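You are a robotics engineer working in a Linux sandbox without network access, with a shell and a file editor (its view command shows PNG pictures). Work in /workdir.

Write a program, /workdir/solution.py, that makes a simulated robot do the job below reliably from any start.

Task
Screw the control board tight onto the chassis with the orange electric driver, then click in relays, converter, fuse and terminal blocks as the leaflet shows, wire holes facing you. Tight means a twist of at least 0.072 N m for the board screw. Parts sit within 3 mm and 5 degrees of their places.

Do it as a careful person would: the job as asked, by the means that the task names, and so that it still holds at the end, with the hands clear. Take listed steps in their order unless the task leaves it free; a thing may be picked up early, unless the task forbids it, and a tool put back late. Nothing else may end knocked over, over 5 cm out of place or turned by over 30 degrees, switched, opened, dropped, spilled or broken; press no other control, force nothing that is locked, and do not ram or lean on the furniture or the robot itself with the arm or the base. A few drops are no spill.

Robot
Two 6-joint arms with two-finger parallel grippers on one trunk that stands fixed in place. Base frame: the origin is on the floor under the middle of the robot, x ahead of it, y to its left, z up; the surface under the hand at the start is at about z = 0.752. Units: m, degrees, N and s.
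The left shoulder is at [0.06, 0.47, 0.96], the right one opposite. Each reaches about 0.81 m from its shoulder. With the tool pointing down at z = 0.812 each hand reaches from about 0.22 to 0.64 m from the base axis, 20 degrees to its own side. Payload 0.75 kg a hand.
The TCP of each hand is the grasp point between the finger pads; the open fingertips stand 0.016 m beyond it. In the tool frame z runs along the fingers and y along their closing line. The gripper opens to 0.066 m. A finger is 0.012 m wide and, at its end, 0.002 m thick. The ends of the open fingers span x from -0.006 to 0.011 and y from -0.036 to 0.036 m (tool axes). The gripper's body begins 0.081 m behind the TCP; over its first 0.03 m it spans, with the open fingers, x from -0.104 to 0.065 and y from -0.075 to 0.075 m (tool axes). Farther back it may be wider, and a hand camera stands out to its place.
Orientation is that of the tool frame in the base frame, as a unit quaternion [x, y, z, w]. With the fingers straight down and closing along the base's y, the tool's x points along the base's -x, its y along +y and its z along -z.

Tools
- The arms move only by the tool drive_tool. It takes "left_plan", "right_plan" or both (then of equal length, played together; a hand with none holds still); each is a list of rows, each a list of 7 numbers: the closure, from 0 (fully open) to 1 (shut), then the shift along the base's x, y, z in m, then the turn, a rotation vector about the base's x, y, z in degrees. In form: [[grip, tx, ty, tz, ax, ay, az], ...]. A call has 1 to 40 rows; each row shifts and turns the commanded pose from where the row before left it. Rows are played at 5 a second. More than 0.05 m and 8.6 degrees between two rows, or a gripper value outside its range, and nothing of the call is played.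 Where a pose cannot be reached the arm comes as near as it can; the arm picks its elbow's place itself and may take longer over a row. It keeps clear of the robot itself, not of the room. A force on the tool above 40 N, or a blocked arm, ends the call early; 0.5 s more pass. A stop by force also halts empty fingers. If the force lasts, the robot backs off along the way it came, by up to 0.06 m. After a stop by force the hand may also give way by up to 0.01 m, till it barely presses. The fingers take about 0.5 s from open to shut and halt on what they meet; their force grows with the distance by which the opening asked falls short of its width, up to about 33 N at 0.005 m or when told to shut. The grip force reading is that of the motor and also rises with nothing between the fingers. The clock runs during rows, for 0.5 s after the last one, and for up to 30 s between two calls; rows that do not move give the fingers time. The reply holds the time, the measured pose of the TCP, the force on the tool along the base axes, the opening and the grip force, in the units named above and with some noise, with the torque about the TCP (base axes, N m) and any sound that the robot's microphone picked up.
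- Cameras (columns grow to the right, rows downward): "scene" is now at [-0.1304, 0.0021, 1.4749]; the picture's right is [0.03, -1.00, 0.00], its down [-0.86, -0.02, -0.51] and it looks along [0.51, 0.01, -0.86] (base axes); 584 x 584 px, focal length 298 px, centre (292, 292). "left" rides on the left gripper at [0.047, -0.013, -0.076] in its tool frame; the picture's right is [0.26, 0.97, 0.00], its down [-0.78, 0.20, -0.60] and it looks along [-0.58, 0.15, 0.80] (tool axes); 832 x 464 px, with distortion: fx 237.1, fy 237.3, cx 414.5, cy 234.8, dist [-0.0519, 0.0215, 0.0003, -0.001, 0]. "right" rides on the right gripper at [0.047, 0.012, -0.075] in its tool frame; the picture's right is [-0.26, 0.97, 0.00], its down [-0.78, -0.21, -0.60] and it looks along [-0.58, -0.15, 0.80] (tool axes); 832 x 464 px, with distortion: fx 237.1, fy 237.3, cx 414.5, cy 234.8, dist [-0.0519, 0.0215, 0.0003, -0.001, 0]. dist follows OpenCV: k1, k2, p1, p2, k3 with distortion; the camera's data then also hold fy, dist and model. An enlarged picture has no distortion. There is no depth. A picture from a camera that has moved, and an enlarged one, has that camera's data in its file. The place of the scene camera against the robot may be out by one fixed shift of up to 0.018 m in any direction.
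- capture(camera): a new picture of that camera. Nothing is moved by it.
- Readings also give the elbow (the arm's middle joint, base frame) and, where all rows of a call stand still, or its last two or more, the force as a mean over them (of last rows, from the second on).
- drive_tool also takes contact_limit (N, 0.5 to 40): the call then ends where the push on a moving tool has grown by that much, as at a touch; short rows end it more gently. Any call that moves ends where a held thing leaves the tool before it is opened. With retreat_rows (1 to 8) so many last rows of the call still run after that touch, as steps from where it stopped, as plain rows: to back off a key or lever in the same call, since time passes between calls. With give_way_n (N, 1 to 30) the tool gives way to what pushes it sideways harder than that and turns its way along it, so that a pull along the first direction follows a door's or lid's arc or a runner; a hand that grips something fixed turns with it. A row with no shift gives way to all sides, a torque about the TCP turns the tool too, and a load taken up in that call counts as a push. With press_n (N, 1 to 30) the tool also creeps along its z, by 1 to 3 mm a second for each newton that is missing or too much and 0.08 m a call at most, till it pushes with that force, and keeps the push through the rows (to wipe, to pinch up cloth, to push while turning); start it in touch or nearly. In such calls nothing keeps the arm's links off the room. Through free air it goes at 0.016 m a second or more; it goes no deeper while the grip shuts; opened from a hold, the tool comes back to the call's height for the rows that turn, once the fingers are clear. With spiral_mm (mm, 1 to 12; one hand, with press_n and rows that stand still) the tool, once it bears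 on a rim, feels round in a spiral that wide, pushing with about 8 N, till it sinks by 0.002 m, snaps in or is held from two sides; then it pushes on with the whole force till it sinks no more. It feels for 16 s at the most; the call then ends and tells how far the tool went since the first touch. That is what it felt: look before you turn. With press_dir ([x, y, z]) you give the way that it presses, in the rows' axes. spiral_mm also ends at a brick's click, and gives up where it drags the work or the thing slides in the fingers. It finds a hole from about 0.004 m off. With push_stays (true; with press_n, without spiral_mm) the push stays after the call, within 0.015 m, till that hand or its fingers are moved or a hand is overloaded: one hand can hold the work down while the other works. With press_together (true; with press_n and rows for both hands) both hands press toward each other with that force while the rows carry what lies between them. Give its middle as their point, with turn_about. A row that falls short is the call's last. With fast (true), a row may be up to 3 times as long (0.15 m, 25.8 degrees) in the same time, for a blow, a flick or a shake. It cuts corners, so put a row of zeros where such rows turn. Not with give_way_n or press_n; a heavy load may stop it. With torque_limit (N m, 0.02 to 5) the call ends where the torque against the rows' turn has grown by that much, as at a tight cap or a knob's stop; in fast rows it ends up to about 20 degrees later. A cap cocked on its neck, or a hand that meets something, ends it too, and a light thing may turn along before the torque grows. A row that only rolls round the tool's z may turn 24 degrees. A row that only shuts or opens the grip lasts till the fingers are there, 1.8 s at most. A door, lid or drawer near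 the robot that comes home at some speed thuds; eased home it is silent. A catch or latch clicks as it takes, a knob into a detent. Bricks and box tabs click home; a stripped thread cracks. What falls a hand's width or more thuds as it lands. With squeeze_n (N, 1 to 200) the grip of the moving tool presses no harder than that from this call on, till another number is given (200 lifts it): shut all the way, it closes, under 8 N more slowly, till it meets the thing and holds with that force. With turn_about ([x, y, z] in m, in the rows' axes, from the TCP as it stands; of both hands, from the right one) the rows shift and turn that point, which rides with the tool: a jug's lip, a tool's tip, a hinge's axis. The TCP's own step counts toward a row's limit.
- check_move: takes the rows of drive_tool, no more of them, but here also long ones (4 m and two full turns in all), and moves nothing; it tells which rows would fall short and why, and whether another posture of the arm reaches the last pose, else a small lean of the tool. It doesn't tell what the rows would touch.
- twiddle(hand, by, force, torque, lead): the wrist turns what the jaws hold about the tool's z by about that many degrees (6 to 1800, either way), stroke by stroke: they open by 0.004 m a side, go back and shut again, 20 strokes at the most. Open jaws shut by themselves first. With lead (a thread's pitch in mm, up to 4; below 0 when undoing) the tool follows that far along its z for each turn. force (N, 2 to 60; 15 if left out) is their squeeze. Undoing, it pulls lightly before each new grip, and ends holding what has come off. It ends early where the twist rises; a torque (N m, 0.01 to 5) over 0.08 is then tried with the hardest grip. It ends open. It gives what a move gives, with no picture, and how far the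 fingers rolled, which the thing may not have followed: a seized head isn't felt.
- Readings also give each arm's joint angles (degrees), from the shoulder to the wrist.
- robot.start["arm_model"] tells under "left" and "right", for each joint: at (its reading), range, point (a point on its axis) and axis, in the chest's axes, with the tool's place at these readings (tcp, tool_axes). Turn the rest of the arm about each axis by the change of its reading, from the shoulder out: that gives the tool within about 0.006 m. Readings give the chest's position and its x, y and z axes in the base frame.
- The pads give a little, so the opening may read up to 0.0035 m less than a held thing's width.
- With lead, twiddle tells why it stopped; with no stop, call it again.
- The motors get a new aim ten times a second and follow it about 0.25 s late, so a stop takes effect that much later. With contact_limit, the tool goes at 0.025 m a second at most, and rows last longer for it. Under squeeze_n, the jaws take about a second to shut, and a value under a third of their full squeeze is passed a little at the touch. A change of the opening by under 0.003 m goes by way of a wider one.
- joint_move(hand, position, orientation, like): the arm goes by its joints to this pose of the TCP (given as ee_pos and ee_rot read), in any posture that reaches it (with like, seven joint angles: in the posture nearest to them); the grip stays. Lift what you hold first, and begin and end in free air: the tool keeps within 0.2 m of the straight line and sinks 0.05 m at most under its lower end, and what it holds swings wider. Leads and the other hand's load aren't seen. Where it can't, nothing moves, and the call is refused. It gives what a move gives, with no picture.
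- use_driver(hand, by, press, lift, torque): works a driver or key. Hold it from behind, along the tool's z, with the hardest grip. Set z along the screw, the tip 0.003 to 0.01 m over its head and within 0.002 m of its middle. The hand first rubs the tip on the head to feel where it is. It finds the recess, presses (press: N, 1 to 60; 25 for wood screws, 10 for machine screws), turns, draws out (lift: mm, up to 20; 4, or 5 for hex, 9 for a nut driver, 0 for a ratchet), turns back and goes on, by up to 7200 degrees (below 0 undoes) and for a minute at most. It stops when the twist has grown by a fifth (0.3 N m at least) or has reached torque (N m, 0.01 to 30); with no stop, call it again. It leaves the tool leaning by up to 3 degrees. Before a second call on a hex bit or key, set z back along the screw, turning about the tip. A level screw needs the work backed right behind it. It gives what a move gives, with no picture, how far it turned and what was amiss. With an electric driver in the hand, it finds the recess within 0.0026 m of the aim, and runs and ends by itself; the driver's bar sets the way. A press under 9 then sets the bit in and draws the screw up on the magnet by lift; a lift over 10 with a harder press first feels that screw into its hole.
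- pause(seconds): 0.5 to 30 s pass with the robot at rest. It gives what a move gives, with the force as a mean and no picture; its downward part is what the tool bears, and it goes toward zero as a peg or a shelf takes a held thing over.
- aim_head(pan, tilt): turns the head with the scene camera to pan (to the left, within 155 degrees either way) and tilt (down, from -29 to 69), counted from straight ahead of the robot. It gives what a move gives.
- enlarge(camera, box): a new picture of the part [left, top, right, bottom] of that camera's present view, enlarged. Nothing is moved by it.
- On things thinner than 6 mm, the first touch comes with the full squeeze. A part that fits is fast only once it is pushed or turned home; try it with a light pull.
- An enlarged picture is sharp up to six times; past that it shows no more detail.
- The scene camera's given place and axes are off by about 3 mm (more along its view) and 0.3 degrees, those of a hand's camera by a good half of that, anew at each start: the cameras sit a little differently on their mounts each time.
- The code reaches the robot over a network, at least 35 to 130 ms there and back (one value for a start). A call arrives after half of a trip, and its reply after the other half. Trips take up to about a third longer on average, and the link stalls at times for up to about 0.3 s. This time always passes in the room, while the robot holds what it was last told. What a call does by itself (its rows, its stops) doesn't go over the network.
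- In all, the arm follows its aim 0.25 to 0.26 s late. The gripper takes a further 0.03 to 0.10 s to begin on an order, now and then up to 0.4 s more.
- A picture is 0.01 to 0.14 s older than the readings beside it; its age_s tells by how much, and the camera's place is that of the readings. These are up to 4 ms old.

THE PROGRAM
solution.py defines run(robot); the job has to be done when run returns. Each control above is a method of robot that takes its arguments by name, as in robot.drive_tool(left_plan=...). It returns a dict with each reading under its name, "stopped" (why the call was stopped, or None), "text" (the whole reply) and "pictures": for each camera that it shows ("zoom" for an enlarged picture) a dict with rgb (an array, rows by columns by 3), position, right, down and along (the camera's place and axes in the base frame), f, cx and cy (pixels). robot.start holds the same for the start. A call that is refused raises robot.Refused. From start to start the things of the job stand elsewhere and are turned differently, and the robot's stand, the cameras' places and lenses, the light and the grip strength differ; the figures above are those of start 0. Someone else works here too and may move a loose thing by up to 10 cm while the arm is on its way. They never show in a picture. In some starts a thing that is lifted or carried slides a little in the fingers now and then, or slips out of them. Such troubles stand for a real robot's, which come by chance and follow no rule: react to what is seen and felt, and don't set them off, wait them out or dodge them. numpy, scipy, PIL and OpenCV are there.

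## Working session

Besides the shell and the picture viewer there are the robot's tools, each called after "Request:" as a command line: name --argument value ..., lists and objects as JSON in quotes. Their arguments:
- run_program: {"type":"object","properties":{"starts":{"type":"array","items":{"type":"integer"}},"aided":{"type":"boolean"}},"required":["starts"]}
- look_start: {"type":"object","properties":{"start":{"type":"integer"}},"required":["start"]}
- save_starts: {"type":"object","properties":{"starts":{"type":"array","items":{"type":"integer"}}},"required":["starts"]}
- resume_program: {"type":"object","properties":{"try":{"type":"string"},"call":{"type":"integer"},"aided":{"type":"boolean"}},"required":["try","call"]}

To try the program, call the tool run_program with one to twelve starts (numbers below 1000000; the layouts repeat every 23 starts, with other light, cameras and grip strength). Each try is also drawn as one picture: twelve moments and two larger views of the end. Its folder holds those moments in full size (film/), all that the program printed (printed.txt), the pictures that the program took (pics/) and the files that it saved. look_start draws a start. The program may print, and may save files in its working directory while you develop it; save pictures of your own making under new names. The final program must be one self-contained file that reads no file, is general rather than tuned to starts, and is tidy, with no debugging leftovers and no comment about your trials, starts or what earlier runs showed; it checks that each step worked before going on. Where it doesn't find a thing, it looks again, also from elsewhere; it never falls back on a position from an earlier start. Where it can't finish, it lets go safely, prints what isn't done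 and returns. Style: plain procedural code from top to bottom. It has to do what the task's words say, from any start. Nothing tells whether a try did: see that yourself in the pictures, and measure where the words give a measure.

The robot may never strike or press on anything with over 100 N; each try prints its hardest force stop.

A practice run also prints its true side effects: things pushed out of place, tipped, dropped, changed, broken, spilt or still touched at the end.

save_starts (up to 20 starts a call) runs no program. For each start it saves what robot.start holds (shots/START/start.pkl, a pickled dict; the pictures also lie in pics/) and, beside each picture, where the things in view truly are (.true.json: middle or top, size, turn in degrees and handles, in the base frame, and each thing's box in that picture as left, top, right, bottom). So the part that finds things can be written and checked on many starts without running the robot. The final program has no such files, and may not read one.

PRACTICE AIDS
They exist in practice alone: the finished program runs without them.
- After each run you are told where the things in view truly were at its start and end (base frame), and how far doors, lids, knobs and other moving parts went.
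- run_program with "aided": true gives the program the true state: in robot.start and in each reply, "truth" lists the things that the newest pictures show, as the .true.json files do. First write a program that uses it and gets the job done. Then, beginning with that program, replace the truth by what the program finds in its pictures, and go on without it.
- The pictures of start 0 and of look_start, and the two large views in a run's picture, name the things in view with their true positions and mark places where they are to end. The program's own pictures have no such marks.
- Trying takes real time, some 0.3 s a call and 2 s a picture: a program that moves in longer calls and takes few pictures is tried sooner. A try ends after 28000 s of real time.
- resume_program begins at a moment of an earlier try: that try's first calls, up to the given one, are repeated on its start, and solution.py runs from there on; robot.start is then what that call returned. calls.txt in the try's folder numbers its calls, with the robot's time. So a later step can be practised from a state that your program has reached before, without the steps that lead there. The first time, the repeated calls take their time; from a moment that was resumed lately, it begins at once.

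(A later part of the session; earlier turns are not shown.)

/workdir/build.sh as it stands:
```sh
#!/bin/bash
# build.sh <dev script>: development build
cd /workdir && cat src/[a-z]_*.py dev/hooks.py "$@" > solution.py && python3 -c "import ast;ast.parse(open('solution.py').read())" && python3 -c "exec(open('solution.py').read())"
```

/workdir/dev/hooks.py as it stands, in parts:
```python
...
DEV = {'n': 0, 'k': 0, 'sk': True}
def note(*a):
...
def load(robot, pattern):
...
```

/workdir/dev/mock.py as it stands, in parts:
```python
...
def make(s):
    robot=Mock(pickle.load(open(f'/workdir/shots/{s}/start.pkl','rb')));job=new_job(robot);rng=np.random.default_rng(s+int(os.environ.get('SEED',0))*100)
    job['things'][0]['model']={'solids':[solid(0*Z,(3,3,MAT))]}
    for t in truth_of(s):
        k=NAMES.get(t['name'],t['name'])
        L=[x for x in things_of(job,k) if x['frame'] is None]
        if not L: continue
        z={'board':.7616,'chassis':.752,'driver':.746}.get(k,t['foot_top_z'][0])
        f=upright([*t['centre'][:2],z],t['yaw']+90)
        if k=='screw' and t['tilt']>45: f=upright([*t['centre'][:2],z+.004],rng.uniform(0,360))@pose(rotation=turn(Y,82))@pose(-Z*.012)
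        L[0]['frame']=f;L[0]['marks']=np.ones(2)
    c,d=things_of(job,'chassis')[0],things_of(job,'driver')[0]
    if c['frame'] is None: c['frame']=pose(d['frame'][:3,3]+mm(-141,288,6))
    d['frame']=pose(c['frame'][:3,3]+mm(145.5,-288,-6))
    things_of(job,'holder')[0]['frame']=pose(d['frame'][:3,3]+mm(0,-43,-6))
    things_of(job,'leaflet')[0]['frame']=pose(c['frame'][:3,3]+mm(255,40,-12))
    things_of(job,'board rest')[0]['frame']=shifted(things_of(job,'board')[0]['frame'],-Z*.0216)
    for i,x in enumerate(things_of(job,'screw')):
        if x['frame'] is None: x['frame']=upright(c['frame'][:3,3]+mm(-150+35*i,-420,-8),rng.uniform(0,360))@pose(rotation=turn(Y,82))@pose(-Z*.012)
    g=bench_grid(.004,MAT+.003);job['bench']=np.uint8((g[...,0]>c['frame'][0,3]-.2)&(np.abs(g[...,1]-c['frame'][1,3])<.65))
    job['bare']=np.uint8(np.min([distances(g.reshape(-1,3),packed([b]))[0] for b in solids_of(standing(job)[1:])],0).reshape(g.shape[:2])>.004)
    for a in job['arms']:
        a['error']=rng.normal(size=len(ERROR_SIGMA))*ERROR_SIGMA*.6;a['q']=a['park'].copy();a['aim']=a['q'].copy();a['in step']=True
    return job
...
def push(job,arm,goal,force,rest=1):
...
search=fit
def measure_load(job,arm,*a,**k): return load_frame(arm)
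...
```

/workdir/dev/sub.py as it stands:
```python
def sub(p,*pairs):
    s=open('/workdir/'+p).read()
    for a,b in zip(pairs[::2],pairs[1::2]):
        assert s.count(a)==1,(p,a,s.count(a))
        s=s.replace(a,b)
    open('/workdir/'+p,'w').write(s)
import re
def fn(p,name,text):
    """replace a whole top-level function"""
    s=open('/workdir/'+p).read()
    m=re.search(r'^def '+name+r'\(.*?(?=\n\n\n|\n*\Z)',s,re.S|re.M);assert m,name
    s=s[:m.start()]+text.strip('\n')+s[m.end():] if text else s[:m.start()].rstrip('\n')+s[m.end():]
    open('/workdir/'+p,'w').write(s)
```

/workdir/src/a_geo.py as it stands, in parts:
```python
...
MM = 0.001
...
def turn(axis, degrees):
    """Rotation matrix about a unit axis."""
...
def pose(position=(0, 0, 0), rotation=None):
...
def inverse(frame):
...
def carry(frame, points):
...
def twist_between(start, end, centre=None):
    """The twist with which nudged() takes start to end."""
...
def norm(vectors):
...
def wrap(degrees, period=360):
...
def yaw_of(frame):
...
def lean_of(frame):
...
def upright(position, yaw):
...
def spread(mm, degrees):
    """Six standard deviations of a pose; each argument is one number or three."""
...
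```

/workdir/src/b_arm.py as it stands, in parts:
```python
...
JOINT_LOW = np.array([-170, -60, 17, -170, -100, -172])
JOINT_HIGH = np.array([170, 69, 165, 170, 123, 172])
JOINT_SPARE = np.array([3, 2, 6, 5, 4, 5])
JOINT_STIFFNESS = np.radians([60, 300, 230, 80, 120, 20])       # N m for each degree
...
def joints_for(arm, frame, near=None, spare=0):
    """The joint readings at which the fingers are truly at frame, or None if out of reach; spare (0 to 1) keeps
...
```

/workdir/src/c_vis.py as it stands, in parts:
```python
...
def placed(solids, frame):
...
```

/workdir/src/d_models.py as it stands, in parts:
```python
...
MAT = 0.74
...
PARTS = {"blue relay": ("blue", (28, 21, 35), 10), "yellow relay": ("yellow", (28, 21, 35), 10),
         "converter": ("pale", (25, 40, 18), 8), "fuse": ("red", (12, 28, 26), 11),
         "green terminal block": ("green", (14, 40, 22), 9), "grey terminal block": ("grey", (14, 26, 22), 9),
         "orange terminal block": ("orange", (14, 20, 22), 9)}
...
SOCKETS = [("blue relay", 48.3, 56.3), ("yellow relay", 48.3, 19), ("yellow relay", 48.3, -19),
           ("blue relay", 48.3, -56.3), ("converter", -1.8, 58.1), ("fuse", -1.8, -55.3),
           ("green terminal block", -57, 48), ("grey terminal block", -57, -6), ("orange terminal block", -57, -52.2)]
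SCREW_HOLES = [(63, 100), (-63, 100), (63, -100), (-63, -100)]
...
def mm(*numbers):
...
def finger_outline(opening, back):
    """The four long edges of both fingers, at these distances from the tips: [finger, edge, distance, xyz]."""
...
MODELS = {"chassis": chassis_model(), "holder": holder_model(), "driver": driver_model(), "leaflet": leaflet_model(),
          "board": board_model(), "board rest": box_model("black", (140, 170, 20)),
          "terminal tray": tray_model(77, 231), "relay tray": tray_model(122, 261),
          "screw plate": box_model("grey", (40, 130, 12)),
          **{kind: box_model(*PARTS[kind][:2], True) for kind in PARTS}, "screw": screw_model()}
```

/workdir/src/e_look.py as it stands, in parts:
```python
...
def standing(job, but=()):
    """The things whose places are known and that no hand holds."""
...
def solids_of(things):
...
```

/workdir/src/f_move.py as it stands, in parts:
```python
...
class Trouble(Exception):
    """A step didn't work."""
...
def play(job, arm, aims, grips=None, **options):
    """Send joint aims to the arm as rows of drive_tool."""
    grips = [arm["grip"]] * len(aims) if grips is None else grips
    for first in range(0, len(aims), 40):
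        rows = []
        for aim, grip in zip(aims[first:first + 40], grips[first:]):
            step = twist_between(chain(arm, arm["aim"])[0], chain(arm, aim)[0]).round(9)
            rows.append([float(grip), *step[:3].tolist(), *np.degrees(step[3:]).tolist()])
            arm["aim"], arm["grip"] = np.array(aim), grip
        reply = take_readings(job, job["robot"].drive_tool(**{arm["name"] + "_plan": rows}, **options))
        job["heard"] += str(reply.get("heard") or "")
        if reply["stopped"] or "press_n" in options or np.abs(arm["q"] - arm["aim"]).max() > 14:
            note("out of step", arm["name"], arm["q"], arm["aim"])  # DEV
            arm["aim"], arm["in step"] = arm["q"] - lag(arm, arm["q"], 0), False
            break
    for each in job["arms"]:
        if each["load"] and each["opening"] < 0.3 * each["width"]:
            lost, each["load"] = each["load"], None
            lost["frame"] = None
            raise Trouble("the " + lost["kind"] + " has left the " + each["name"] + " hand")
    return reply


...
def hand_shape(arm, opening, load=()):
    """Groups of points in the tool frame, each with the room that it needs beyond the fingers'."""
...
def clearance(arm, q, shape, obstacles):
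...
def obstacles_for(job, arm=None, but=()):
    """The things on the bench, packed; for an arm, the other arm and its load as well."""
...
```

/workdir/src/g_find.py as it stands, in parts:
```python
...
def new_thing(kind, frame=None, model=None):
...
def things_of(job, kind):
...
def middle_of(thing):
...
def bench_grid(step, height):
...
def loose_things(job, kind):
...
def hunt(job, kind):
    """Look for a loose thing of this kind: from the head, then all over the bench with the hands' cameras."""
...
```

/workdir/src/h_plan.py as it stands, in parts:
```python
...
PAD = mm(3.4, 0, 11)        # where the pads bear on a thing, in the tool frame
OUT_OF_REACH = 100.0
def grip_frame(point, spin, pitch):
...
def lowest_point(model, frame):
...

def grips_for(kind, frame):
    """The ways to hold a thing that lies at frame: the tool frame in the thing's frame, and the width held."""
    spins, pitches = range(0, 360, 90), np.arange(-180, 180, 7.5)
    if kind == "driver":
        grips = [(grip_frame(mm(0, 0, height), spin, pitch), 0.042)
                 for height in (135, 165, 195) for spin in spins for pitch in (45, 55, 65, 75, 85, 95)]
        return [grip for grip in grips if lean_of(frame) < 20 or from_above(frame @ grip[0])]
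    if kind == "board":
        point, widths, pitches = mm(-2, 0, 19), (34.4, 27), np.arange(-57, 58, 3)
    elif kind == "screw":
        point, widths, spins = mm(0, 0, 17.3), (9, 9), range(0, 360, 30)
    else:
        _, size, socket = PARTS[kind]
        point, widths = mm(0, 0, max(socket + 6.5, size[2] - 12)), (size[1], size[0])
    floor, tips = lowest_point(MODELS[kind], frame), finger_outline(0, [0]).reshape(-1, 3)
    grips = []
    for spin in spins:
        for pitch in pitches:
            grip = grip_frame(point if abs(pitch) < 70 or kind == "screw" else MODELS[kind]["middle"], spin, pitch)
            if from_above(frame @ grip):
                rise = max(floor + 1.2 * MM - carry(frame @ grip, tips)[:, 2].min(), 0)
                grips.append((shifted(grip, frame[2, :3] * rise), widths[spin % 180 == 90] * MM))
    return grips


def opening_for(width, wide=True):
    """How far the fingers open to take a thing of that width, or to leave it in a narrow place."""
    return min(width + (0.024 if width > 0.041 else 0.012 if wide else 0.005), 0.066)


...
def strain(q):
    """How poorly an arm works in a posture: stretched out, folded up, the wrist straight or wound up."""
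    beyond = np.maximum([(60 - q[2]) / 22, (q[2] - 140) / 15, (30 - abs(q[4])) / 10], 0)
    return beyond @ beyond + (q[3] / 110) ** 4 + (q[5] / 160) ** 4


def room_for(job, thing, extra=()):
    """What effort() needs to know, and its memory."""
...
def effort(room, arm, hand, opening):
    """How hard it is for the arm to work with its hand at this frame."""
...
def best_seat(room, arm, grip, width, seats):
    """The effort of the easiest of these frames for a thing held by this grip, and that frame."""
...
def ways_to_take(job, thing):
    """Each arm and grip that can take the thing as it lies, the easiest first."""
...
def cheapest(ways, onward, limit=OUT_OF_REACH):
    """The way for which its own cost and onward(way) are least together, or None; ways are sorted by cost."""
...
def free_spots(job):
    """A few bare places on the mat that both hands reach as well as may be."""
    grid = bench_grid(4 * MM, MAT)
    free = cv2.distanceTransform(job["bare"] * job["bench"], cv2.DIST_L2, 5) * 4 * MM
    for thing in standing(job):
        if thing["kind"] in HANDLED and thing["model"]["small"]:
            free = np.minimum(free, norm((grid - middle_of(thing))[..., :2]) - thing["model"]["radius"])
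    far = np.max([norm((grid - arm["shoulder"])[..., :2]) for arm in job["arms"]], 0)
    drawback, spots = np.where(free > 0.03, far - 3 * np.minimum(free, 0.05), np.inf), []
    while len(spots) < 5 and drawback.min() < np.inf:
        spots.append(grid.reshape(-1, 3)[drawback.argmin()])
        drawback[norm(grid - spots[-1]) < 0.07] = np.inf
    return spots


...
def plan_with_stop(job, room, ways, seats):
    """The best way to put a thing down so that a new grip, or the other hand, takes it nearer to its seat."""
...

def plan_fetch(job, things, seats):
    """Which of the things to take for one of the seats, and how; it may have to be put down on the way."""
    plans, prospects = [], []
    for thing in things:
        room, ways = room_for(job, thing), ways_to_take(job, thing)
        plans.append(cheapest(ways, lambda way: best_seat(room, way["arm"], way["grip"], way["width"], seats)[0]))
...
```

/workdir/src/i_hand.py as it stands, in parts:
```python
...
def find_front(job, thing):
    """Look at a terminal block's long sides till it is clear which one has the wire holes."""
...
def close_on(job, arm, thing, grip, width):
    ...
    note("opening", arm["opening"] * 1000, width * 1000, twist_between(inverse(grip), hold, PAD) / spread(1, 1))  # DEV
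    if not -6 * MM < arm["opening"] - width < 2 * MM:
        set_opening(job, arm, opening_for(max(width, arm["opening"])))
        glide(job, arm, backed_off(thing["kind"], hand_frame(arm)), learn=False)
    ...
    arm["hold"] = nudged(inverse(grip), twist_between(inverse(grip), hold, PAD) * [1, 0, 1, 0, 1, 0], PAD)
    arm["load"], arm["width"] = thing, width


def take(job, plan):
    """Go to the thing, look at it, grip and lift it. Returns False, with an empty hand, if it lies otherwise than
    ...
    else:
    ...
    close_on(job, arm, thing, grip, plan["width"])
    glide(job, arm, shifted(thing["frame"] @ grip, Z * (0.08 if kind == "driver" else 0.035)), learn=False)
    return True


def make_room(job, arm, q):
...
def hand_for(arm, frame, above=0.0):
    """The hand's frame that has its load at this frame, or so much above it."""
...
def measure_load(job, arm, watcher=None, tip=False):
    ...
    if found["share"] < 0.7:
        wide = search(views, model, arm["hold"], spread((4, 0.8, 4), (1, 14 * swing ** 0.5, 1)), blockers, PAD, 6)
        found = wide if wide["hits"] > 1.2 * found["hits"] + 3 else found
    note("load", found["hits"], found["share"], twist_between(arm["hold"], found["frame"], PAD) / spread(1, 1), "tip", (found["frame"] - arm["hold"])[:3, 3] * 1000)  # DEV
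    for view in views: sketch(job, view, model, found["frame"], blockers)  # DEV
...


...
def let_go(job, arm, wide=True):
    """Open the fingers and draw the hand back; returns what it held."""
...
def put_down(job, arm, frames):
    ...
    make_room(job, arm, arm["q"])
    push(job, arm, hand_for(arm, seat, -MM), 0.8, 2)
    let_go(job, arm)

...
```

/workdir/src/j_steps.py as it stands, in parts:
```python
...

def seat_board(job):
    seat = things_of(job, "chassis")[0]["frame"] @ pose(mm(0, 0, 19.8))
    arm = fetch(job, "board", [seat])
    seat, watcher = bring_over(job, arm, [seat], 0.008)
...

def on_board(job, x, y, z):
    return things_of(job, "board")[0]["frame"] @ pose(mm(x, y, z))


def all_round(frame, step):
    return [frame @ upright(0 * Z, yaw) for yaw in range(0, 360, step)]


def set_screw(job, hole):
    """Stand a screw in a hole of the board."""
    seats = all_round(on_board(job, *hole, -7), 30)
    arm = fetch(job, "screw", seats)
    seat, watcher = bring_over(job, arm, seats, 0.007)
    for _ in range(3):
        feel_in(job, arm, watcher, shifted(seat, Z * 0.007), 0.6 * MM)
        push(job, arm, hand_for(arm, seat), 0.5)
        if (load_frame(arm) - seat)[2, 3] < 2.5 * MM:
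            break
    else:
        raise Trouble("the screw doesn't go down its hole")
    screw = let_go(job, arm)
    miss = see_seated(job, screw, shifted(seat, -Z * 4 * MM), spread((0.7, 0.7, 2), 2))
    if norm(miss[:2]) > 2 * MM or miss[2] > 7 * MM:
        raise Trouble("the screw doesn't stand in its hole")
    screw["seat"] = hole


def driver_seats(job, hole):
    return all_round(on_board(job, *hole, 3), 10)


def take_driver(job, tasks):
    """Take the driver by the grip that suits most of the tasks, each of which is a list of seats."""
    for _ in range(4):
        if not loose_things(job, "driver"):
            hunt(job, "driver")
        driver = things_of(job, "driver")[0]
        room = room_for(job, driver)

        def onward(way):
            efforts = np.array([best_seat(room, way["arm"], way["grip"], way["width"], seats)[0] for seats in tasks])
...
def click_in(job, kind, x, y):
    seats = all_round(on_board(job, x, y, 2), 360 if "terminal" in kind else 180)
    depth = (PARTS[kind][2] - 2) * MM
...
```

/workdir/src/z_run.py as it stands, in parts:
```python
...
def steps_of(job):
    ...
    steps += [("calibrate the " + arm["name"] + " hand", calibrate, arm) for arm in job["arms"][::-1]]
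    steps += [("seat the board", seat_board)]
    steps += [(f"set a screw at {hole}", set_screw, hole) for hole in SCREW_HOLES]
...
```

```bash
cd /workdir && cat > /tmp/hard.py <<'E'
__name__='x';exec(open('/workdir/dev/mock.py').read())
for s in range(23):
    job=make(s);c=things_of(job,'chassis')[0]['frame'];b=things_of(job,'board')[0]
    seat=c@pose(mm(0,0,19.8));b0=b['frame']
    for t in standing(job):
        if t['kind'] in PARTS or t['kind']=='screw' and lean_of(t['frame'])<45:
            d=[norm((a['shoulder']-middle_of(t))[:2]) for a in job['arms']]
            if min(d)<.56: continue
            res=[]
            for stage in range(3):
                b['frame']=b0 if stage==0 else seat
                ex=[new_thing(k,seat@pose(mm(x,y,2))) for k,x,y in SOCKETS[:4]] if stage==2 and t['kind']!='screw' else []
                job['things']+=ex
                w=ways_to_take(job,t);res.append('%.1f/%d'%(w[0]['cost'],180-lean_of(t['frame']@w[0]['grip'])) if w else '---')
                del job['things'][len(job['things'])-len(ex):]
            b['frame']=b0
            if res[2]=='---' or float(res[2].split('/')[0])>3: print(s,t['kind'],((middle_of(t)-c[:3,3])*1000).round(),'yaw %.0f'%wrap(yaw_of(t['frame']),90),np.round(d,2),res)
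E
python3 /tmp/hard.py
```

```text
1 blue relay [158. 117.   5.] yaw 8 [0.72 0.86] ['---', '---', '---']
4 blue relay [203.  42.   5.] yaw -3 [0.75 0.74] ['---', '---', '---']
5 fuse [168.  59.   1.] yaw -8 [0.72 0.79] ['---', '---', '---']
8 blue relay [157.  22.   5.] yaw -3 [0.73 0.69] ['---', '---', '---']
11 converter [149.   5.  -3.] yaw 23 [0.68 0.81] ['---', '---', '---']
11 orange terminal block [ 132. -208.   -1.] yaw 6 [0.8  0.66] ['---', '---', '---']
11 screw [141. -80.   0.] yaw 20 [0.72 0.75] ['---', '---', '---']
11 screw [ 114. -101.   -1.] yaw 38 [0.71 0.71] ['---', '---', '---']
12 yellow relay [152. 133.   5.] yaw 10 [0.72 0.69] ['0.6/45', '1.0/52', '---']
15 fuse [139.   8.   1.] yaw -37 [0.73 0.74] ['---', '---', '---']
16 fuse [132. -36.   1.] yaw 2 [0.75 0.7 ] ['---', '---', '---']
17 grey terminal block [153. -19.  -1.] yaw 23 [0.72 0.76] ['---', '---', '---']
18 fuse [179.  -8.   1.] yaw 16 [0.73 0.72] ['---', '---', '---']
21 blue relay [203. 230.   5.] yaw 7 [0.69 0.79] ['---', '---', '---']
22 blue relay [266. 246.   5.] yaw 33 [0.72 0.99] ['---', '---', '---']
22 green terminal block [ 151. -164.   -1.] yaw -26 [0.85 0.65] ['---', '---', '---']
```

```bash
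cd /workdir && python3 - <<'E'
import pickle,numpy as np
np.set_printoptions(precision=3,suppress=True,linewidth=200)
d=pickle.load(open('shots/0/start.pkl','rb'))
for k,v in d['arm_model']['left'].items(): print(k,np.array(v).tolist())
print([k for k in d['arm_model']])
E
grep -l check_move dev/*.py; grep -h -i -m3 -e short -e limit runs/00[3-9]*/printed.txt | cut -c1-400 | head
```

```text
at [49.57, 2.47, 0.0, 82.02, 0.03, 96.37, 49.41]
range [[-175.0, 175.0], [-104.0, 70.0], [0.0, 0.0], [2.0, 178.0], [-175.0, 175.0], [-105.0, 126.0], [-175.0, 175.0]]
point [[0.06, 0.47, -0.048], [0.06, 0.47, 0.0], [0.06, 0.47, 0.0], [0.107, 0.4149, 0.2972], [0.2361, 0.2633, 0.3163], [0.3006, 0.1876, 0.3259], [0.2996, 0.1887, 0.2212]]
axis [[0.0, 0.0, -1.0], [0.7612, 0.6485, 0.0], [0.0, 0.0, 0.0], [0.7612, 0.6485, 0.0], [-0.6455, 0.7577, -0.096], [0.7612, 0.6485, -0.0005], [0.0102, -0.0111, 0.9999]]
slides [False, False, False, False, False, False, False]
tcp [0.2987, 0.1898, 0.1262]
tool_axes [[-1.0, 0.002, 0.0094], [0.0021, 0.9999, 0.0111], [-0.0094, 0.0111, -0.9999]]
['left', 'right']
dev/e1.py
{'stopped': None, 'text': 'left hand would fall short: row 1 (row 1: joint 2 at its end (1 is at the shoulder); short by 0.273 m and 0.0 degrees; no clear posture reaches the last pose from here)', 'left hand would fall short': 'row 1 (row 1: joint 2 at its end (1 is at the shoulder); short by 0.273 m and 0.0 degrees; no clear posture reaches the last pose from here)', 'truth': [{'name': 'control 
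```

```bash
cd /workdir && python3 - <<'E'
import sys;sys.path.insert(0,'/workdir/dev')
from sub import *
sub('src/b_arm.py','[170, 69, 165,','[170, 69.7, 165,','[3, 2, 6, 5, 4, 5]','[3, 1, 6, 5, 4, 5]')
sub('src/h_plan.py','''def opening_for(''','''def skew_grips(kind):
    """Grips near the top of a small thing from any side, for one that is hard to reach: the fingers turn it as they
    close, or hold it askew."""
    size = (9, 9, 24) if kind == "screw" else PARTS[kind][1]
    grips = []
    for spin in range(0, 360, 10):
        width = 9 if kind == "screw" else np.abs(turn(Z, spin)[:2, 1]) @ size[:2]
        grips += [(grip_frame(mm(0, 0, size[2] - 5), spin, pitch), width * MM) for pitch in (0, 15, *range(27, 61, 3))]
    return grips


def skew_of(kind, grip):
    """By how many degrees a grip misses being square to a part's faces."""
    return np.degrees(np.arccos(min(np.abs(grip[:3, 1]).max(), 1))) if kind in PARTS else 0


def opening_for(''','''[(60 - q[2]) / 22, (q[2]''','''[(q[1] - 64) / 4, (60 - q[2]) / 22, (q[2]''',
 'len(spots) < 5','len(spots) < 7')
fn('src/h_plan.py','ways_to_take','''
def ways_to_take(job, thing, extra=()):
    """Each arm and grip that can take the thing as it lies, the easiest first."""
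    kind, frame, small, ways = thing["kind"], thing["frame"], thing["model"]["small"], []
    room = room_for(job, thing, [*extra, *([] if small else solids_of([thing]))])
    for grips, drawback in ((grips_for(kind, frame), 0), (skew_grips(kind) if small and lean_of(frame) < 25 else [], 2)):
        for grip, width in [] if any(way["cost"] < 3 for way in ways) else grips:
            for arm in job["arms"]:
                cost = effort(room, arm, frame @ grip, opening_for(width))
                if cost < OUT_OF_REACH:
                    failures = sum(norm(twist_between(frame @ grip, tried)[3:]) < 0.45 for tried in thing["tried"])
                    ways.append({"cost": cost + drawback + skew_of(kind, grip) / 15 + failures, "thing": thing,
                                 "arm": arm, "grip": grip, "width": width, "stop": None})
    return sorted(ways, key=lambda way: way["cost"])
''')
fn('src/h_plan.py','plan_fetch','''
def plan_fetch(job, choices, seats):
    """The best of the ways, which come as one list for each thing, to get a thing to one of the seats; it may have
    to be put down on the way. A skew grip is planned no further than the taking."""
    plans, choices = [], sorted(filter(None, choices), key=lambda ways: ways[0]["cost"])
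    for ways in choices:
        room = room_for(job, ways[0]["thing"])
        square = [way for way in ways if skew_of(room["kind"], way["grip"]) < 6]
        plans.append(cheapest(square, lambda way: best_seat(room, way["arm"], way["grip"], way["width"], seats)[0]))
        plans += [dict(way, cost=way["cost"] + 6) for way in ways[:1]
                  if skew_of(room["kind"], way["grip"]) >= 6 and not way["arm"]["load"]]
    if choices and not any(plan and plan["cost"] < 7 for plan in plans):
        ways = [way for way in choices[0] if skew_of(room["kind"], way["grip"]) < 6 or way["arm"]["load"]]
        plans.append(plan_with_stop(job, room_for(job, choices[0][0]["thing"]), ways, seats) if ways else None)
    best = min(filter(None, plans), key=lambda plan: plan["cost"] + 3 * (plan["stop"] is not None), default=None)
    if best is None:
        raise Trouble("no hand can bring it to its place")
    note("plan", best["thing"]["kind"], middle_of(best["thing"]), best["arm"]["name"], "cost", best["cost"], "pitch", 180 - lean_of(best["thing"]["frame"] @ best["grip"]), "width", best["width"], "skew", skew_of(best["thing"]["kind"], best["grip"]), "stop", None if best["stop"] is None else (best["stop"][:3, 3], lean_of(best["stop"])))  # DEV
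    return best
''')
sub('src/f_move.py','each["opening"] < 0.3 * each["width"]','each["opening"] < 2 * MM')
sub('src/i_hand.py','''    if not -6 * MM < arm["opening"] - width < 2 * MM:
''','''    least = 0.008 if skew_of(thing["kind"], grip) > 6 else width - 0.006
    if not least < arm["opening"] < width + 0.002:
''','''arm["load"], arm["width"] = thing, width''','''arm["load"], arm["width"] = thing, min(width, arm["opening"] + 0.002)''',
'''        wide = search(views, model, arm["hold"], spread((4, 0.8, 4), (1, 14 * swing ** 0.5, 1)), blockers, PAD, 6)
        found = wide if wide["hits"] > 1.2 * found["hits"] + 3 else found
''','''        others = [search(views, model, arm["hold"], spread((4, 0.8, 4), (1, 14 * swing ** 0.5, 1)), blockers, PAD, 6)]
        others += [search(views, model, arm["hold"] @ upright(0 * Z, yaw), spread(2, 4), blockers, PAD)
                   for yaw in (-50, -32, -15, 15, 32, 50) if thing["kind"] in PARTS]
        other = max(others, key=lambda each: each["hits"])
        found = other if other["hits"] > 1.2 * found["hits"] + 3 else found
''')
fn('src/i_hand.py','fetch','''
def way_in_hand(arm):
    return {"cost": 0, "thing": arm["load"], "arm": arm, "grip": inverse(arm["hold"]), "width": arm["width"], "stop": None}


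def fetch(job, kind, seats):
    """Get a loose thing of this kind into a hand that can bring it to one of the seats; returns that arm."""
    for _ in range(7):
        if not loose_things(job, kind):
            hunt(job, kind)
        things = loose_things(job, kind)
        if "terminal" in kind and things[0]["marks"][0] < 0.6:
            find_front(job, things[0])
        plan = plan_fetch(job, [ways_to_take(job, thing) for thing in things], seats)
        if take(job, plan):
            if skew_of(kind, plan["grip"]) >= 6:
                plan = plan_fetch(job, [[way_in_hand(plan["arm"])]], seats)
            if plan["stop"] is None:
                return plan["arm"]
            put_down(job, plan["arm"], [plan["stop"]])
    raise Trouble("the " + kind + " doesn't come into a hand the right way")
''')
sub('src/i_hand.py',''' else 0.035)), learn=False)
    return True''',''' else 0.035)), learn=False)
    if skew_of(kind, grip) >= 6:
        measure_load(job, arm)
    return True''','''    push(job, arm, hand_for(arm, seat, -MM), 0.8, 2)
    let_go(job, arm)''','''    push(job, arm, hand_for(arm, seat, -MM), 0.8, 2)
    let_go(job, arm)["tried"] = []''')
sub('src/j_steps.py','''def seat_board(job):
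    seat = things_of(job, "chassis")[0]["frame"] @ pose(mm(0, 0, 19.8))
''','''def on_board(job, x, y, z):
    """A frame on the board as it sits, or will sit, on the chassis."""
    board = things_of(job, "board")[0]
    frame = board["frame"] if board["seat"] else things_of(job, "chassis")[0]["frame"] @ pose(mm(0, 0, 19.8))
    return frame @ pose(mm(x, y, z))


def all_round(frame, step):
    return [frame @ upright(0 * Z, yaw) for yaw in range(0, 360, step)]


def seats_at(job, kind, place):
    """The frames that a screw or part may have at a place on the board when the hand lets go of it."""
    if kind == "screw":
        return all_round(on_board(job, *place, -7), 30)
    return all_round(on_board(job, *place, 2), 360 if "terminal" in kind else 180)


def fetch_out(job):
    """Put aside those screws and parts that the board would cut off from the hands."""
    board = placed(MODELS["board"]["solids"], on_board(job, 0, 0, 0))
    parts = [box for kind, x, y in SOCKETS for box in placed(MODELS[kind]["solids"], on_board(job, x, y, 2))]
    for kind in ("screw", *PARTS) * 2:
        places = SCREW_HOLES[2:] if kind == "screw" else [(x, y) for other, x, y in SOCKETS if other == kind]
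        seats = [seat for place in places for seat in seats_at(job, kind, place)]
        for thing in loose_things(job, kind):
            later = ways_to_take(job, thing, board + ([] if kind == "screw" else parts))
            ways = [] if later and later[0]["cost"] < 4 else ways_to_take(job, thing)
            if ways and (not later or later[0]["cost"] > ways[0]["cost"] + 1) and take(job, ways[0]):
                arm = ways[0]["arm"]
                note("plan", kind, middle_of(thing), "early cost", ways[0]["cost"], "pitch", 180 - lean_of(ways[0]["grip"]), "skew", skew_of(kind, ways[0]["grip"]))  # DEV
                plan = plan_with_stop(job, room_for(job, thing, board), [way_in_hand(arm)], seats)
                if plan is None:
                    raise Trouble("there is no room for the " + kind)
                put_down(job, arm, [plan["stop"]])


def seat_board(job):
    seat = on_board(job, 0, 0, 0)
''','''def on_board(job, x, y, z):
    return things_of(job, "board")[0]["frame"] @ pose(mm(x, y, z))


def all_round(frame, step):
    return [frame @ upright(0 * Z, yaw) for yaw in range(0, 360, step)]


def set_screw''','def set_screw','seats = all_round(on_board(job, *hole, -7), 30)','seats = seats_at(job, "screw", hole)',
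'seats = all_round(on_board(job, x, y, 2), 360 if "terminal" in kind else 180)','seats = seats_at(job, kind, (x, y))')
sub('src/z_run.py','steps += [("seat the board", seat_board)]','steps += [("fetch out what is hard to reach", fetch_out), ("seat the board", seat_board)]')
sub('dev/mock.py',"mm(-150+35*i,-420,-8)","mm(-150+20*i,-230-75*i,-8)","    g=bench_grid(","    for x in job['things']:\n        if x['frame'] is None and x['kind'] in PARTS: x['frame']=upright(c['frame'][:3,3]+mm(-50,-500,-12),20);x['marks']=np.ones(2)\n    g=bench_grid(")
E
(python3 dev/mock.py 0 1 2 3 4 5 6 7 8 9 10 11 & python3 dev/mock.py 12 13 14 15 16 17 18 19 20 21 22; wait) | cut -c1-330 | sort -n
```

```text
0 | [ 0.43 -0.05] | cpu 24 sim 570 | stops | 1 | over | 0 | []
1 | [0.53 0.  ] | cpu 26 sim 627 | stops | 3 | over | 0 | [(11.2, 'blue relay')] | : no watcher yellow relay
2 | [0.43 0.1 ] | cpu 17 sim 540 | stops | 0 | over | 0 | []
3 | [0.48 0.  ] | cpu 21 sim 536 | stops | 1 | over | 0 | []
4 | [ 0.43 -0.05] | cpu 23 sim 550 | stops | 1 | over | 0 | [(13.2, 'blue relay')]
5 | [0.48 0.  ] | cpu 22 sim 590 | stops | 3 | over | 0 | []
6 | [ 0.53 -0.05] | cpu 26 sim 623 | stops | 3 | over | 0 | [] | : no watcher yellow relay | : no watcher yellow relay
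7 | [0.43 0.05] | cpu 22 sim 585 | stops | 1 | over | 0 | []
8 | [ 0.43 -0.05] | cpu 25 sim 578 | stops | 1 | over | 0 | [(9.32, 'blue relay')]
9 | [0.48 0.1 ] | cpu 20 sim 218 | stops | 1 | over | 1 | [] |  set a screw at (-63, -100) no hand can bring it to its place |  crash Traceback (most recent call last):|  File "/workdir/dev/mock.py", line 80, in <module>|    try: st[1](job,*st[2:])|         ~~~~~^^^^^^^^^^^^^|  File "/workdir/src/j_steps.py", line 198, in tighte
10 | [0.48 0.  ] | cpu 18 sim 568 | stops | 1 | over | 0 | []
11 | [0.48 0.1 ] | cpu 22 sim 239 | stops | 2 | over | 1 | [] |  set a screw at (-63, -100) no hand can bring it to its place |  crash Traceback (most recent call last):|  File "/workdir/dev/mock.py", line 80, in <module>|    try: st[1](job,*st[2:])|         ~~~~~^^^^^^^^^^^^^|  File "/workdir/src/j_steps.py", line 198, in tight
12 | [ 0.43 -0.15] | cpu 28 sim 593 | stops | 1 | over | 0 | []
13 | [0.43 0.1 ] | cpu 22 sim 534 | stops | 0 | over | 0 | []
14 | [ 0.43 -0.05] | cpu 22 sim 545 | stops | 1 | over | 0 | [] | : no watcher yellow relay
15 | [0.48 0.  ] | cpu 25 sim 576 | stops | 3 | over | 0 | []
16 | [0.48 0.  ] | cpu 22 sim 586 | stops | 2 | over | 0 | []
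17 | [0.48 0.05] | cpu 18 sim 517 | stops | 1 | over | 0 | [] |  click in the grey terminal block at (-57, -6) no hand can bring it to its place
18 | [0.43 0.  ] | cpu 23 sim 577 | stops | 2 | over | 0 | []
19 | [0.48 0.1 ] | cpu 24 sim 582 | stops | 0 | over | 2 | []
20 | [0.48 0.  ] | cpu 19 sim 535 | stops | 1 | over | 0 | []
21 | [ 0.43 -0.15] | cpu 24 sim 585 | stops | 2 | over | 0 | [(9.48, 'blue relay')]
22 | [0.48 0.  ] | cpu 14 sim 200 | stops | 1 | over | 0 | [] |  set a screw at (-63, -100) no hand can bring it to its place |  crash Traceback (most recent call last):|  File "/workdir/dev/mock.py", line 80, in <module>|    try: st[1](job,*st[2:])|         ~~~~~^^^^^^^^^^^^^|  File "/workdir/src/j_steps.py", line 198, in tight
```

```bash
cd /workdir && cat > /tmp/hard2.py <<'E'
__name__='x';exec(open('/workdir/dev/mock.py').read())
for s in (9,11,17,22,15,18,4,1):
    job=make(s);c=things_of(job,'chassis')[0]['frame']
    for t in standing(job):
        if t['kind'] in PARTS or t['kind']=='screw':
            w=ways_to_take(job,t)
            if w and w[0]['cost']<4: continue
            d=[norm((a['shoulder']-middle_of(t))[:2]) for a in job['arms']]
            print(s,t['kind'],((middle_of(t)-c[:3,3])*1000).round(),'lean %.0f'%lean_of(t['frame']),np.round(d,3),w[0]['cost'] if w else None,[a['error'][:3]*1000 for a in job['arms']])
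            if lean_of(t['frame'])>45: continue
            ob=obstacles_for(job,None,[t]);R=[]
            for g,wd in skew_grips(t['kind']):
                for a in job['arms']:
                    q=joints_for(a,t['frame']@g)
                    if q is not None: R.append((clearance(a,q,hand_shape(a,opening_for(wd)),ob)*1000,180-lean_of(g),*q))
            print(np.array(sorted(R,key=lambda r:(r[1],r[3]))[:60:6]))
E
python3 /tmp/hard2.py
```

```text
11 orange terminal block [ 132. -208.   -1.] lean 0 [0.8  0.66] 5.852200646856414 [array([0.18, 7.34, 6.61]), array([  2.13,  -3.62, -10.37])]
[[-18.29  27.    33.99  58.42  51.55   2.7   42.42  -4.36]
 [-18.06  27.    29.4   63.42  41.44  21.06  54.45 -46.9 ]
 [-10.91  30.    37.6   57.97  53.5  -15.58  40.59  30.34]
 [-18.06  33.    33.9   54.96  60.89   4.11  30.55  -5.79]
 [-21.98  33.    28.23  59.91  50.8   29.85  45.83 -55.52]
 [-23.15  36.    31.61  54.41  63.4   20.84  28.01 -30.78]
 [-19.67  36.    26.11  62.86  46.05  36.84  52.16 -69.4 ]
 [-10.    39.    38.64  54.31  65.02 -31.81  26.61  46.55]
 [ -3.67  39.    43.99  65.31  42.22 -40.16  55.8   76.01]
 [-28.47  42.    28.66  54.49  66.3   46.13  27.58 -64.11]]
11 screw [ 114. -101.   -1.] lean 0 [0.71 0.71] None [array([0.18, 7.34, 6.61]), array([  2.13,  -3.62, -10.37])]
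[[ -0.62  36.    43.12  67.56  36.09  -3.34  39.72   6.25]
 [ -0.67  39.    38.74  67.15  38.29  21.63  38.54 -32.91]
 [ -0.7   42.   -41.77  68.05  41.32   2.47  26.31   0.84]
 [ -0.72  45.    45.88  63.23  49.29 -28.6   25.81  38.66]
 [ -0.72  45.    35.88  67.42  40.7   40.4   38.28 -58.15]
 [ -0.71  48.    48.62  65.26  46.72 -45.58  31.65  62.22]
 [ -0.69  51.    43.45  60.41  58.75 -21.53   9.79  24.45]
 [ -0.69  51.   -44.59  65.16  52.27  42.46  13.55 -46.4 ]
 [ -1.86  54.    40.39  60.27  61.01  63.73   8.72 -68.1 ]
 [ -3.97  54.   -38.77  64.7   55.12 -55.77  10.31  66.23]]
17 grey terminal block [153. -19.  -1.] lean 0 [0.72 0.76] None [array([ -2.92,  -6.81, -10.23]), array([  1.85,  -1.13, -12.34])]
[[ -5.38  39.   -36.75  68.26  38.1   -0.48  38.77  -3.71]
 [ -2.47  42.   -32.17  69.48  37.02 -26.91  41.02  36.24]
 [ -9.39  48.   -36.76  62.9   53.71   0.24  19.53  -4.5 ]
 [ -5.75  51.   -33.89  62.76  55.77 -38.24  18.34  41.01]
 [ -5.89  54.   -33.73  62.26  58.73 -55.28  14.87  58.03]
 [ -9.89  57.   -36.76  61.36  62.65  29.81   3.25 -34.13]
 [ -9.89  57.   -45.48  69.05  46.22  64.51  37.9  -87.84]
 [ -8.54  60.   -27.58  68.47  49.5  -75.87  36.45  90.62]]
22 blue relay [266. 246.   5.] lean 0 [0.72 0.99] 5.382863529111034 [array([-7.03, -3.36,  7.82]), array([-3.47, -4.13, 10.91])]
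[[  3.78  42.   -17.71  67.86  39.5   -1.19  27.19  -1.9 ]
 [  4.14  48.   -17.71  64.85  48.99  -0.98  14.77  -2.06]
 [  0.79  51.   -20.6   64.85  50.82  37.64  14.   -47.67]
 [  7.77  54.   -14.68  64.39  53.6  -55.9   10.47  59.95]
 [ -2.45  57.   -23.88  66.68  50.84  71.65  20.46 -88.14]
 [  4.16  60.   -11.3   66.73  52.59 -85.75  20.06  96.27]]
22 screw [-110. -380.   -8.] lean 82 [0.91 0.32] None [array([-7.03, -3.36,  7.82]), array([-3.47, -4.13, 10.91])]
18 fuse [179.  -8.   1.] lean 0 [0.73 0.72] 4.266430268475286 [array([-2.33, -6.1 ,  3.64]), array([-4.15,  0.68,  1.01])]
[[ 12.87  39.    40.96  68.73  36.25  -5.51  34.91   6.74]
 [  8.75  42.   -39.78  69.07  36.39  -7.97  31.94   5.53]
 [  3.99  45.   -39.71  67.01  42.14  -9.67  25.3    7.23]
 [  0.35  48.    43.81  65.17  48.18 -35.95  22.8   44.21]
 [ -2.46  48.    46.24  68.75  40.71 -43.26  33.26  57.81]
 [  0.07  51.   -39.58  64.66  50.41 -17.35  13.62  14.91]
 [ -1.82  51.   -34.27  69.56  40.   -51.39  31.76  61.8 ]
 [ -3.54  54.   -42.51  64.33  53.01  42.27  11.22 -51.64]
 [ -6.11  57.    41.36  62.28  60.01  85.69  -4.33 -84.38]
 [ -6.11  57.   -36.39  65.13  53.14 -77.17  16.04  81.5 ]]
4 blue relay [203.  42.   5.] lean 0 [0.75 0.74] 7.167932073279987 [array([-3.52, -0.94,  8.98]), array([ 2.05, -0.59,  8.01])]
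[[ 18.33  48.    39.43  68.8   43.56  -3.84  22.66   3.77]
 [  8.17  54.    36.52  67.55  49.82  41.77  15.39 -48.63]
 [ -2.21  60.    39.58  66.5   56.07  48.05  -0.39 -48.18]]
1 blue relay [158. 117.   5.] lean 0 [0.72 0.86] 4.976952463297842 [array([1.87, 4.44, 1.78]), array([  6.99,   5.44, -14.64])]
[[ 23.33  39.   -29.03  69.55  35.16  -3.09  36.2    3.82]
 [ 23.28  45.   -26.46  66.64  43.98 -24.04  27.34  31.75]
 [ 21.72  48.   -23.8   68.5   41.69 -41.05  32.06  55.2 ]
 [  8.03  54.   -28.81  62.84  57.15 -22.09   6.31  22.88]
 [  2.89  57.   -28.77  62.62  59.59 -72.96   2.59  73.76]
 [ -2.21  60.   -28.72  62.66  61.61  31.82  -5.22 -31.01]]
```

```bash
cd /workdir && python3 - <<'E'
import sys;sys.path.insert(0,'/workdir/dev')
from sub import *
sub('src/h_plan.py','(9, 9, 24) if','(9, 9, 24.6) if','size[2] - 5), spin','size[2] - 4), spin')
fn('src/j_steps.py','fetch_out','''
def put_aside(job, thing, board):
    """Move a small thing to a place from which it can go to the board later."""
    kind, ways = thing["kind"], ways_to_take(job, thing)
    places = SCREW_HOLES[2:] if kind == "screw" else [(x, y) for other, x, y in SOCKETS if other == kind]
    if ways and take(job, ways[0]):
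        note("plan", kind, middle_of(thing), "early cost", ways[0]["cost"], "pitch", 180 - lean_of(ways[0]["grip"]), "skew", skew_of(kind, ways[0]["grip"]))  # DEV
        plan = plan_with_stop(job, room_for(job, thing, board), [way_in_hand(ways[0]["arm"])],
                              [seat for place in places for seat in seats_at(job, kind, place)])
        if plan is None:
            raise Trouble("there is no room for the " + kind)
        put_down(job, plan["arm"], [plan["stop"]])


def least_cost(job, thing, extra=(), without=()):
    """How hard a thing is to take with these solids added to the bench and these things gone from it."""
    ways = ways_to_take(dict(job, things=standing(job, without)), thing, extra)
    return ways[0]["cost"] if ways else OUT_OF_REACH


def fetch_out(job):
    """Put aside those screws and parts that the board would cut off from the hands, and what is in their way."""
    board = placed(MODELS["board"]["solids"], on_board(job, 0, 0, 0))
    parts = [box for kind, x, y in SOCKETS for box in placed(MODELS[kind]["solids"], on_board(job, x, y, 2))]
    for _ in range(8):
        small = [thing for kind in ("screw", *PARTS) for thing in loose_things(job, kind)]
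        to_move = []
        for i, thing in enumerate(small):
            earlier = [other for other in small[:i] if other["kind"].split()[-1] != thing["kind"].split()[-1]]
            later = least_cost(job, thing, board + ([] if thing["kind"] == "screw" else parts), earlier)
            now = least_cost(job, thing) if later > 4 else later
            if now < later - 1:
                to_move.append(thing)
            elif later >= OUT_OF_REACH:
                to_move += [other for other in small if 0 < norm(middle_of(other) - middle_of(thing)) < 0.14
                            and least_cost(job, thing, without=[other]) < OUT_OF_REACH][:1]
        if not to_move:
            return
        put_aside(job, to_move[0], board)
''')
sub('dev/mock.py',"-230-75*i,-8)","-230-75*i,-2)")
E
(python3 dev/mock.py 9 11 & python3 dev/mock.py 17 22; wait) | cut -c1-330 | sort -n; grep -h plan /tmp/mock_{9,17}.txt | head -12 | cut -c1-200
```

```text
9 | [0.48 0.1 ] | cpu 17 sim 218 | stops | 1 | over | 1 | [] |  set a screw at (-63, -100) no hand can bring it to its place |  crash Traceback (most recent call last):|  File "/workdir/dev/mock.py", line 80, in <module>|    try: st[1](job,*st[2:])|         ~~~~~^^^^^^^^^^^^^|  File "/workdir/src/j_steps.py", line 219, in tighte
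11 | [0.48 0.1 ] | cpu 35 sim 653 | stops | 3 | over | 2 | [(11.8, 'orange terminal block')]
17 | [0.48 0.05] | cpu 24 sim 584 | stops | 3 | over | 0 | []
22 | [0.48 0.  ] | cpu 14 sim 199 | stops | 1 | over | 0 | [] |  set a screw at (-63, -100) no hand can bring it to its place |  crash Traceback (most recent call last):|  File "/workdir/dev/mock.py", line 80, in <module>|    try: st[1](job,*st[2:])|         ~~~~~^^^^^^^^^^^^^|  File "/workdir/src/j_steps.py", line 219, in tight
[0] plan board [0.41 0.41 0.76] left cost 0.0255 pitch 6 width 0.0344 skew 0 stop None
[0] plan screw [0.35 0.25 0.75] left cost 0.0604 pitch 0 width 0.009 skew 0 stop None
[0] plan screw [ 0.36 -0.01  0.75] left cost 1.26 pitch 15 width 0.009 skew 0 stop None
[0] plan screw [ 0.39 -0.35  0.75] right cost 0.927 pitch 14.5 width 0.009 skew 0 stop None
[0] plan screw [ 0.37 -0.28  0.75] right cost 4.04 pitch 15.5 width 0.009 skew 0 stop (array([ 0.38, -0.11,  0.74]), np.float64(82.0))
[0] driver plan right 11.2 [0.  0.  0.2] 85 [100.0, np.float64(1.3), np.float64(0.9)]
[0] plan blue relay [0.63 0.08 0.76] early cost 0.741 pitch 45 skew 0
[0] plan grey terminal block [0.63 0.03 0.75] early cost 4.47 pitch 48 skew 10
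[0] plan board [0.4  0.35 0.76] left cost 0.108 pitch 15 width 0.0344 skew 0 stop None
[0] plan screw [ 0.36 -0.37  0.75] right cost 0.0816 pitch 0 width 0.009 skew 0 stop (array([0.32, 0.  , 0.74]), np.float64(0.0))
[0] plan screw [ 0.32 -0.    0.75] left cost 0.0815 pitch 7.5 width 0.009 skew 0 stop None
[0] plan screw [ 0.39 -0.41  0.75] right cost 1.39 pitch 22 width 0.009 skew 0 stop None
```

```bash
cd /workdir && python3 - <<'E'
import sys;sys.path.insert(0,'/workdir/dev')
from sub import *
sub('src/h_plan.py','''def grips_for(kind, frame):
    """The ways to hold a thing that lies at frame: the tool frame in the thing's frame, and the width held."""''',
'''def ground_under(job, thing):
    """The height of what a thing lies on."""
    point = middle_of(thing)
    return max([MAT] + [centre[2, 3] + half[2] for centre, half in solids_of(standing(job, [thing]))
                        if centre[2, 3] + half[2] < point[2] + 3 * MM
                        and np.all(np.abs(carry(inverse(centre), point))[:2] < half[:2])])


def grips_for(kind, frame, ground=MAT):
    """The ways to hold a thing that lies at frame: the tool frame in the thing's frame, and the width held."""''',
'''    floor, tips = lowest_point(MODELS[kind], frame), finger_outline(0, [0]).reshape(-1, 3)
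    grips = []
''','''    tips, grips = finger_outline(0, [0]).reshape(-1, 3), []
''','max(floor + 1.2','max(ground + 1.2',
'''    for grips, drawback in ((grips_for(kind, frame), 0), (skew_grips(kind) if small and lean_of(frame) < 25 else [], 2)):
''','''    square = grips_for(kind, frame, ground_under(job, thing))
    for grips, drawback in ((square, 0), (skew_grips(kind) if small and lean_of(frame) < 25 else [], 2)):
''')
E
(python3 dev/mock.py 9 & python3 dev/mock.py 22; wait) | cut -c1-330 | sort -n; echo '{"upto":9}' > dev/cfg.json; ./build.sh dev/full.py
```

```text
9 | [0.48 0.1 ] | cpu 17 sim 195 | stops | 0 | over | 1 | [] |  set a screw at (-63, -100) no hand can bring it to its place |  crash Traceback (most recent call last):|  File "/workdir/dev/mock.py", line 80, in <module>|    try: st[1](job,*st[2:])|         ~~~~~^^^^^^^^^^^^^|  File "/workdir/src/j_steps.py", line 219, in tighte
22 | [0.48 0.  ] | cpu 14 sim 200 | stops | 1 | over | 0 | [] |  set a screw at (-63, -100) no hand can bring it to its place |  crash Traceback (most recent call last):|  File "/workdir/dev/mock.py", line 80, in <module>|    try: st[1](job,*st[2:])|         ~~~~~^^^^^^^^^^^^^|  File "/workdir/src/j_steps.py", line 219, in tight
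```

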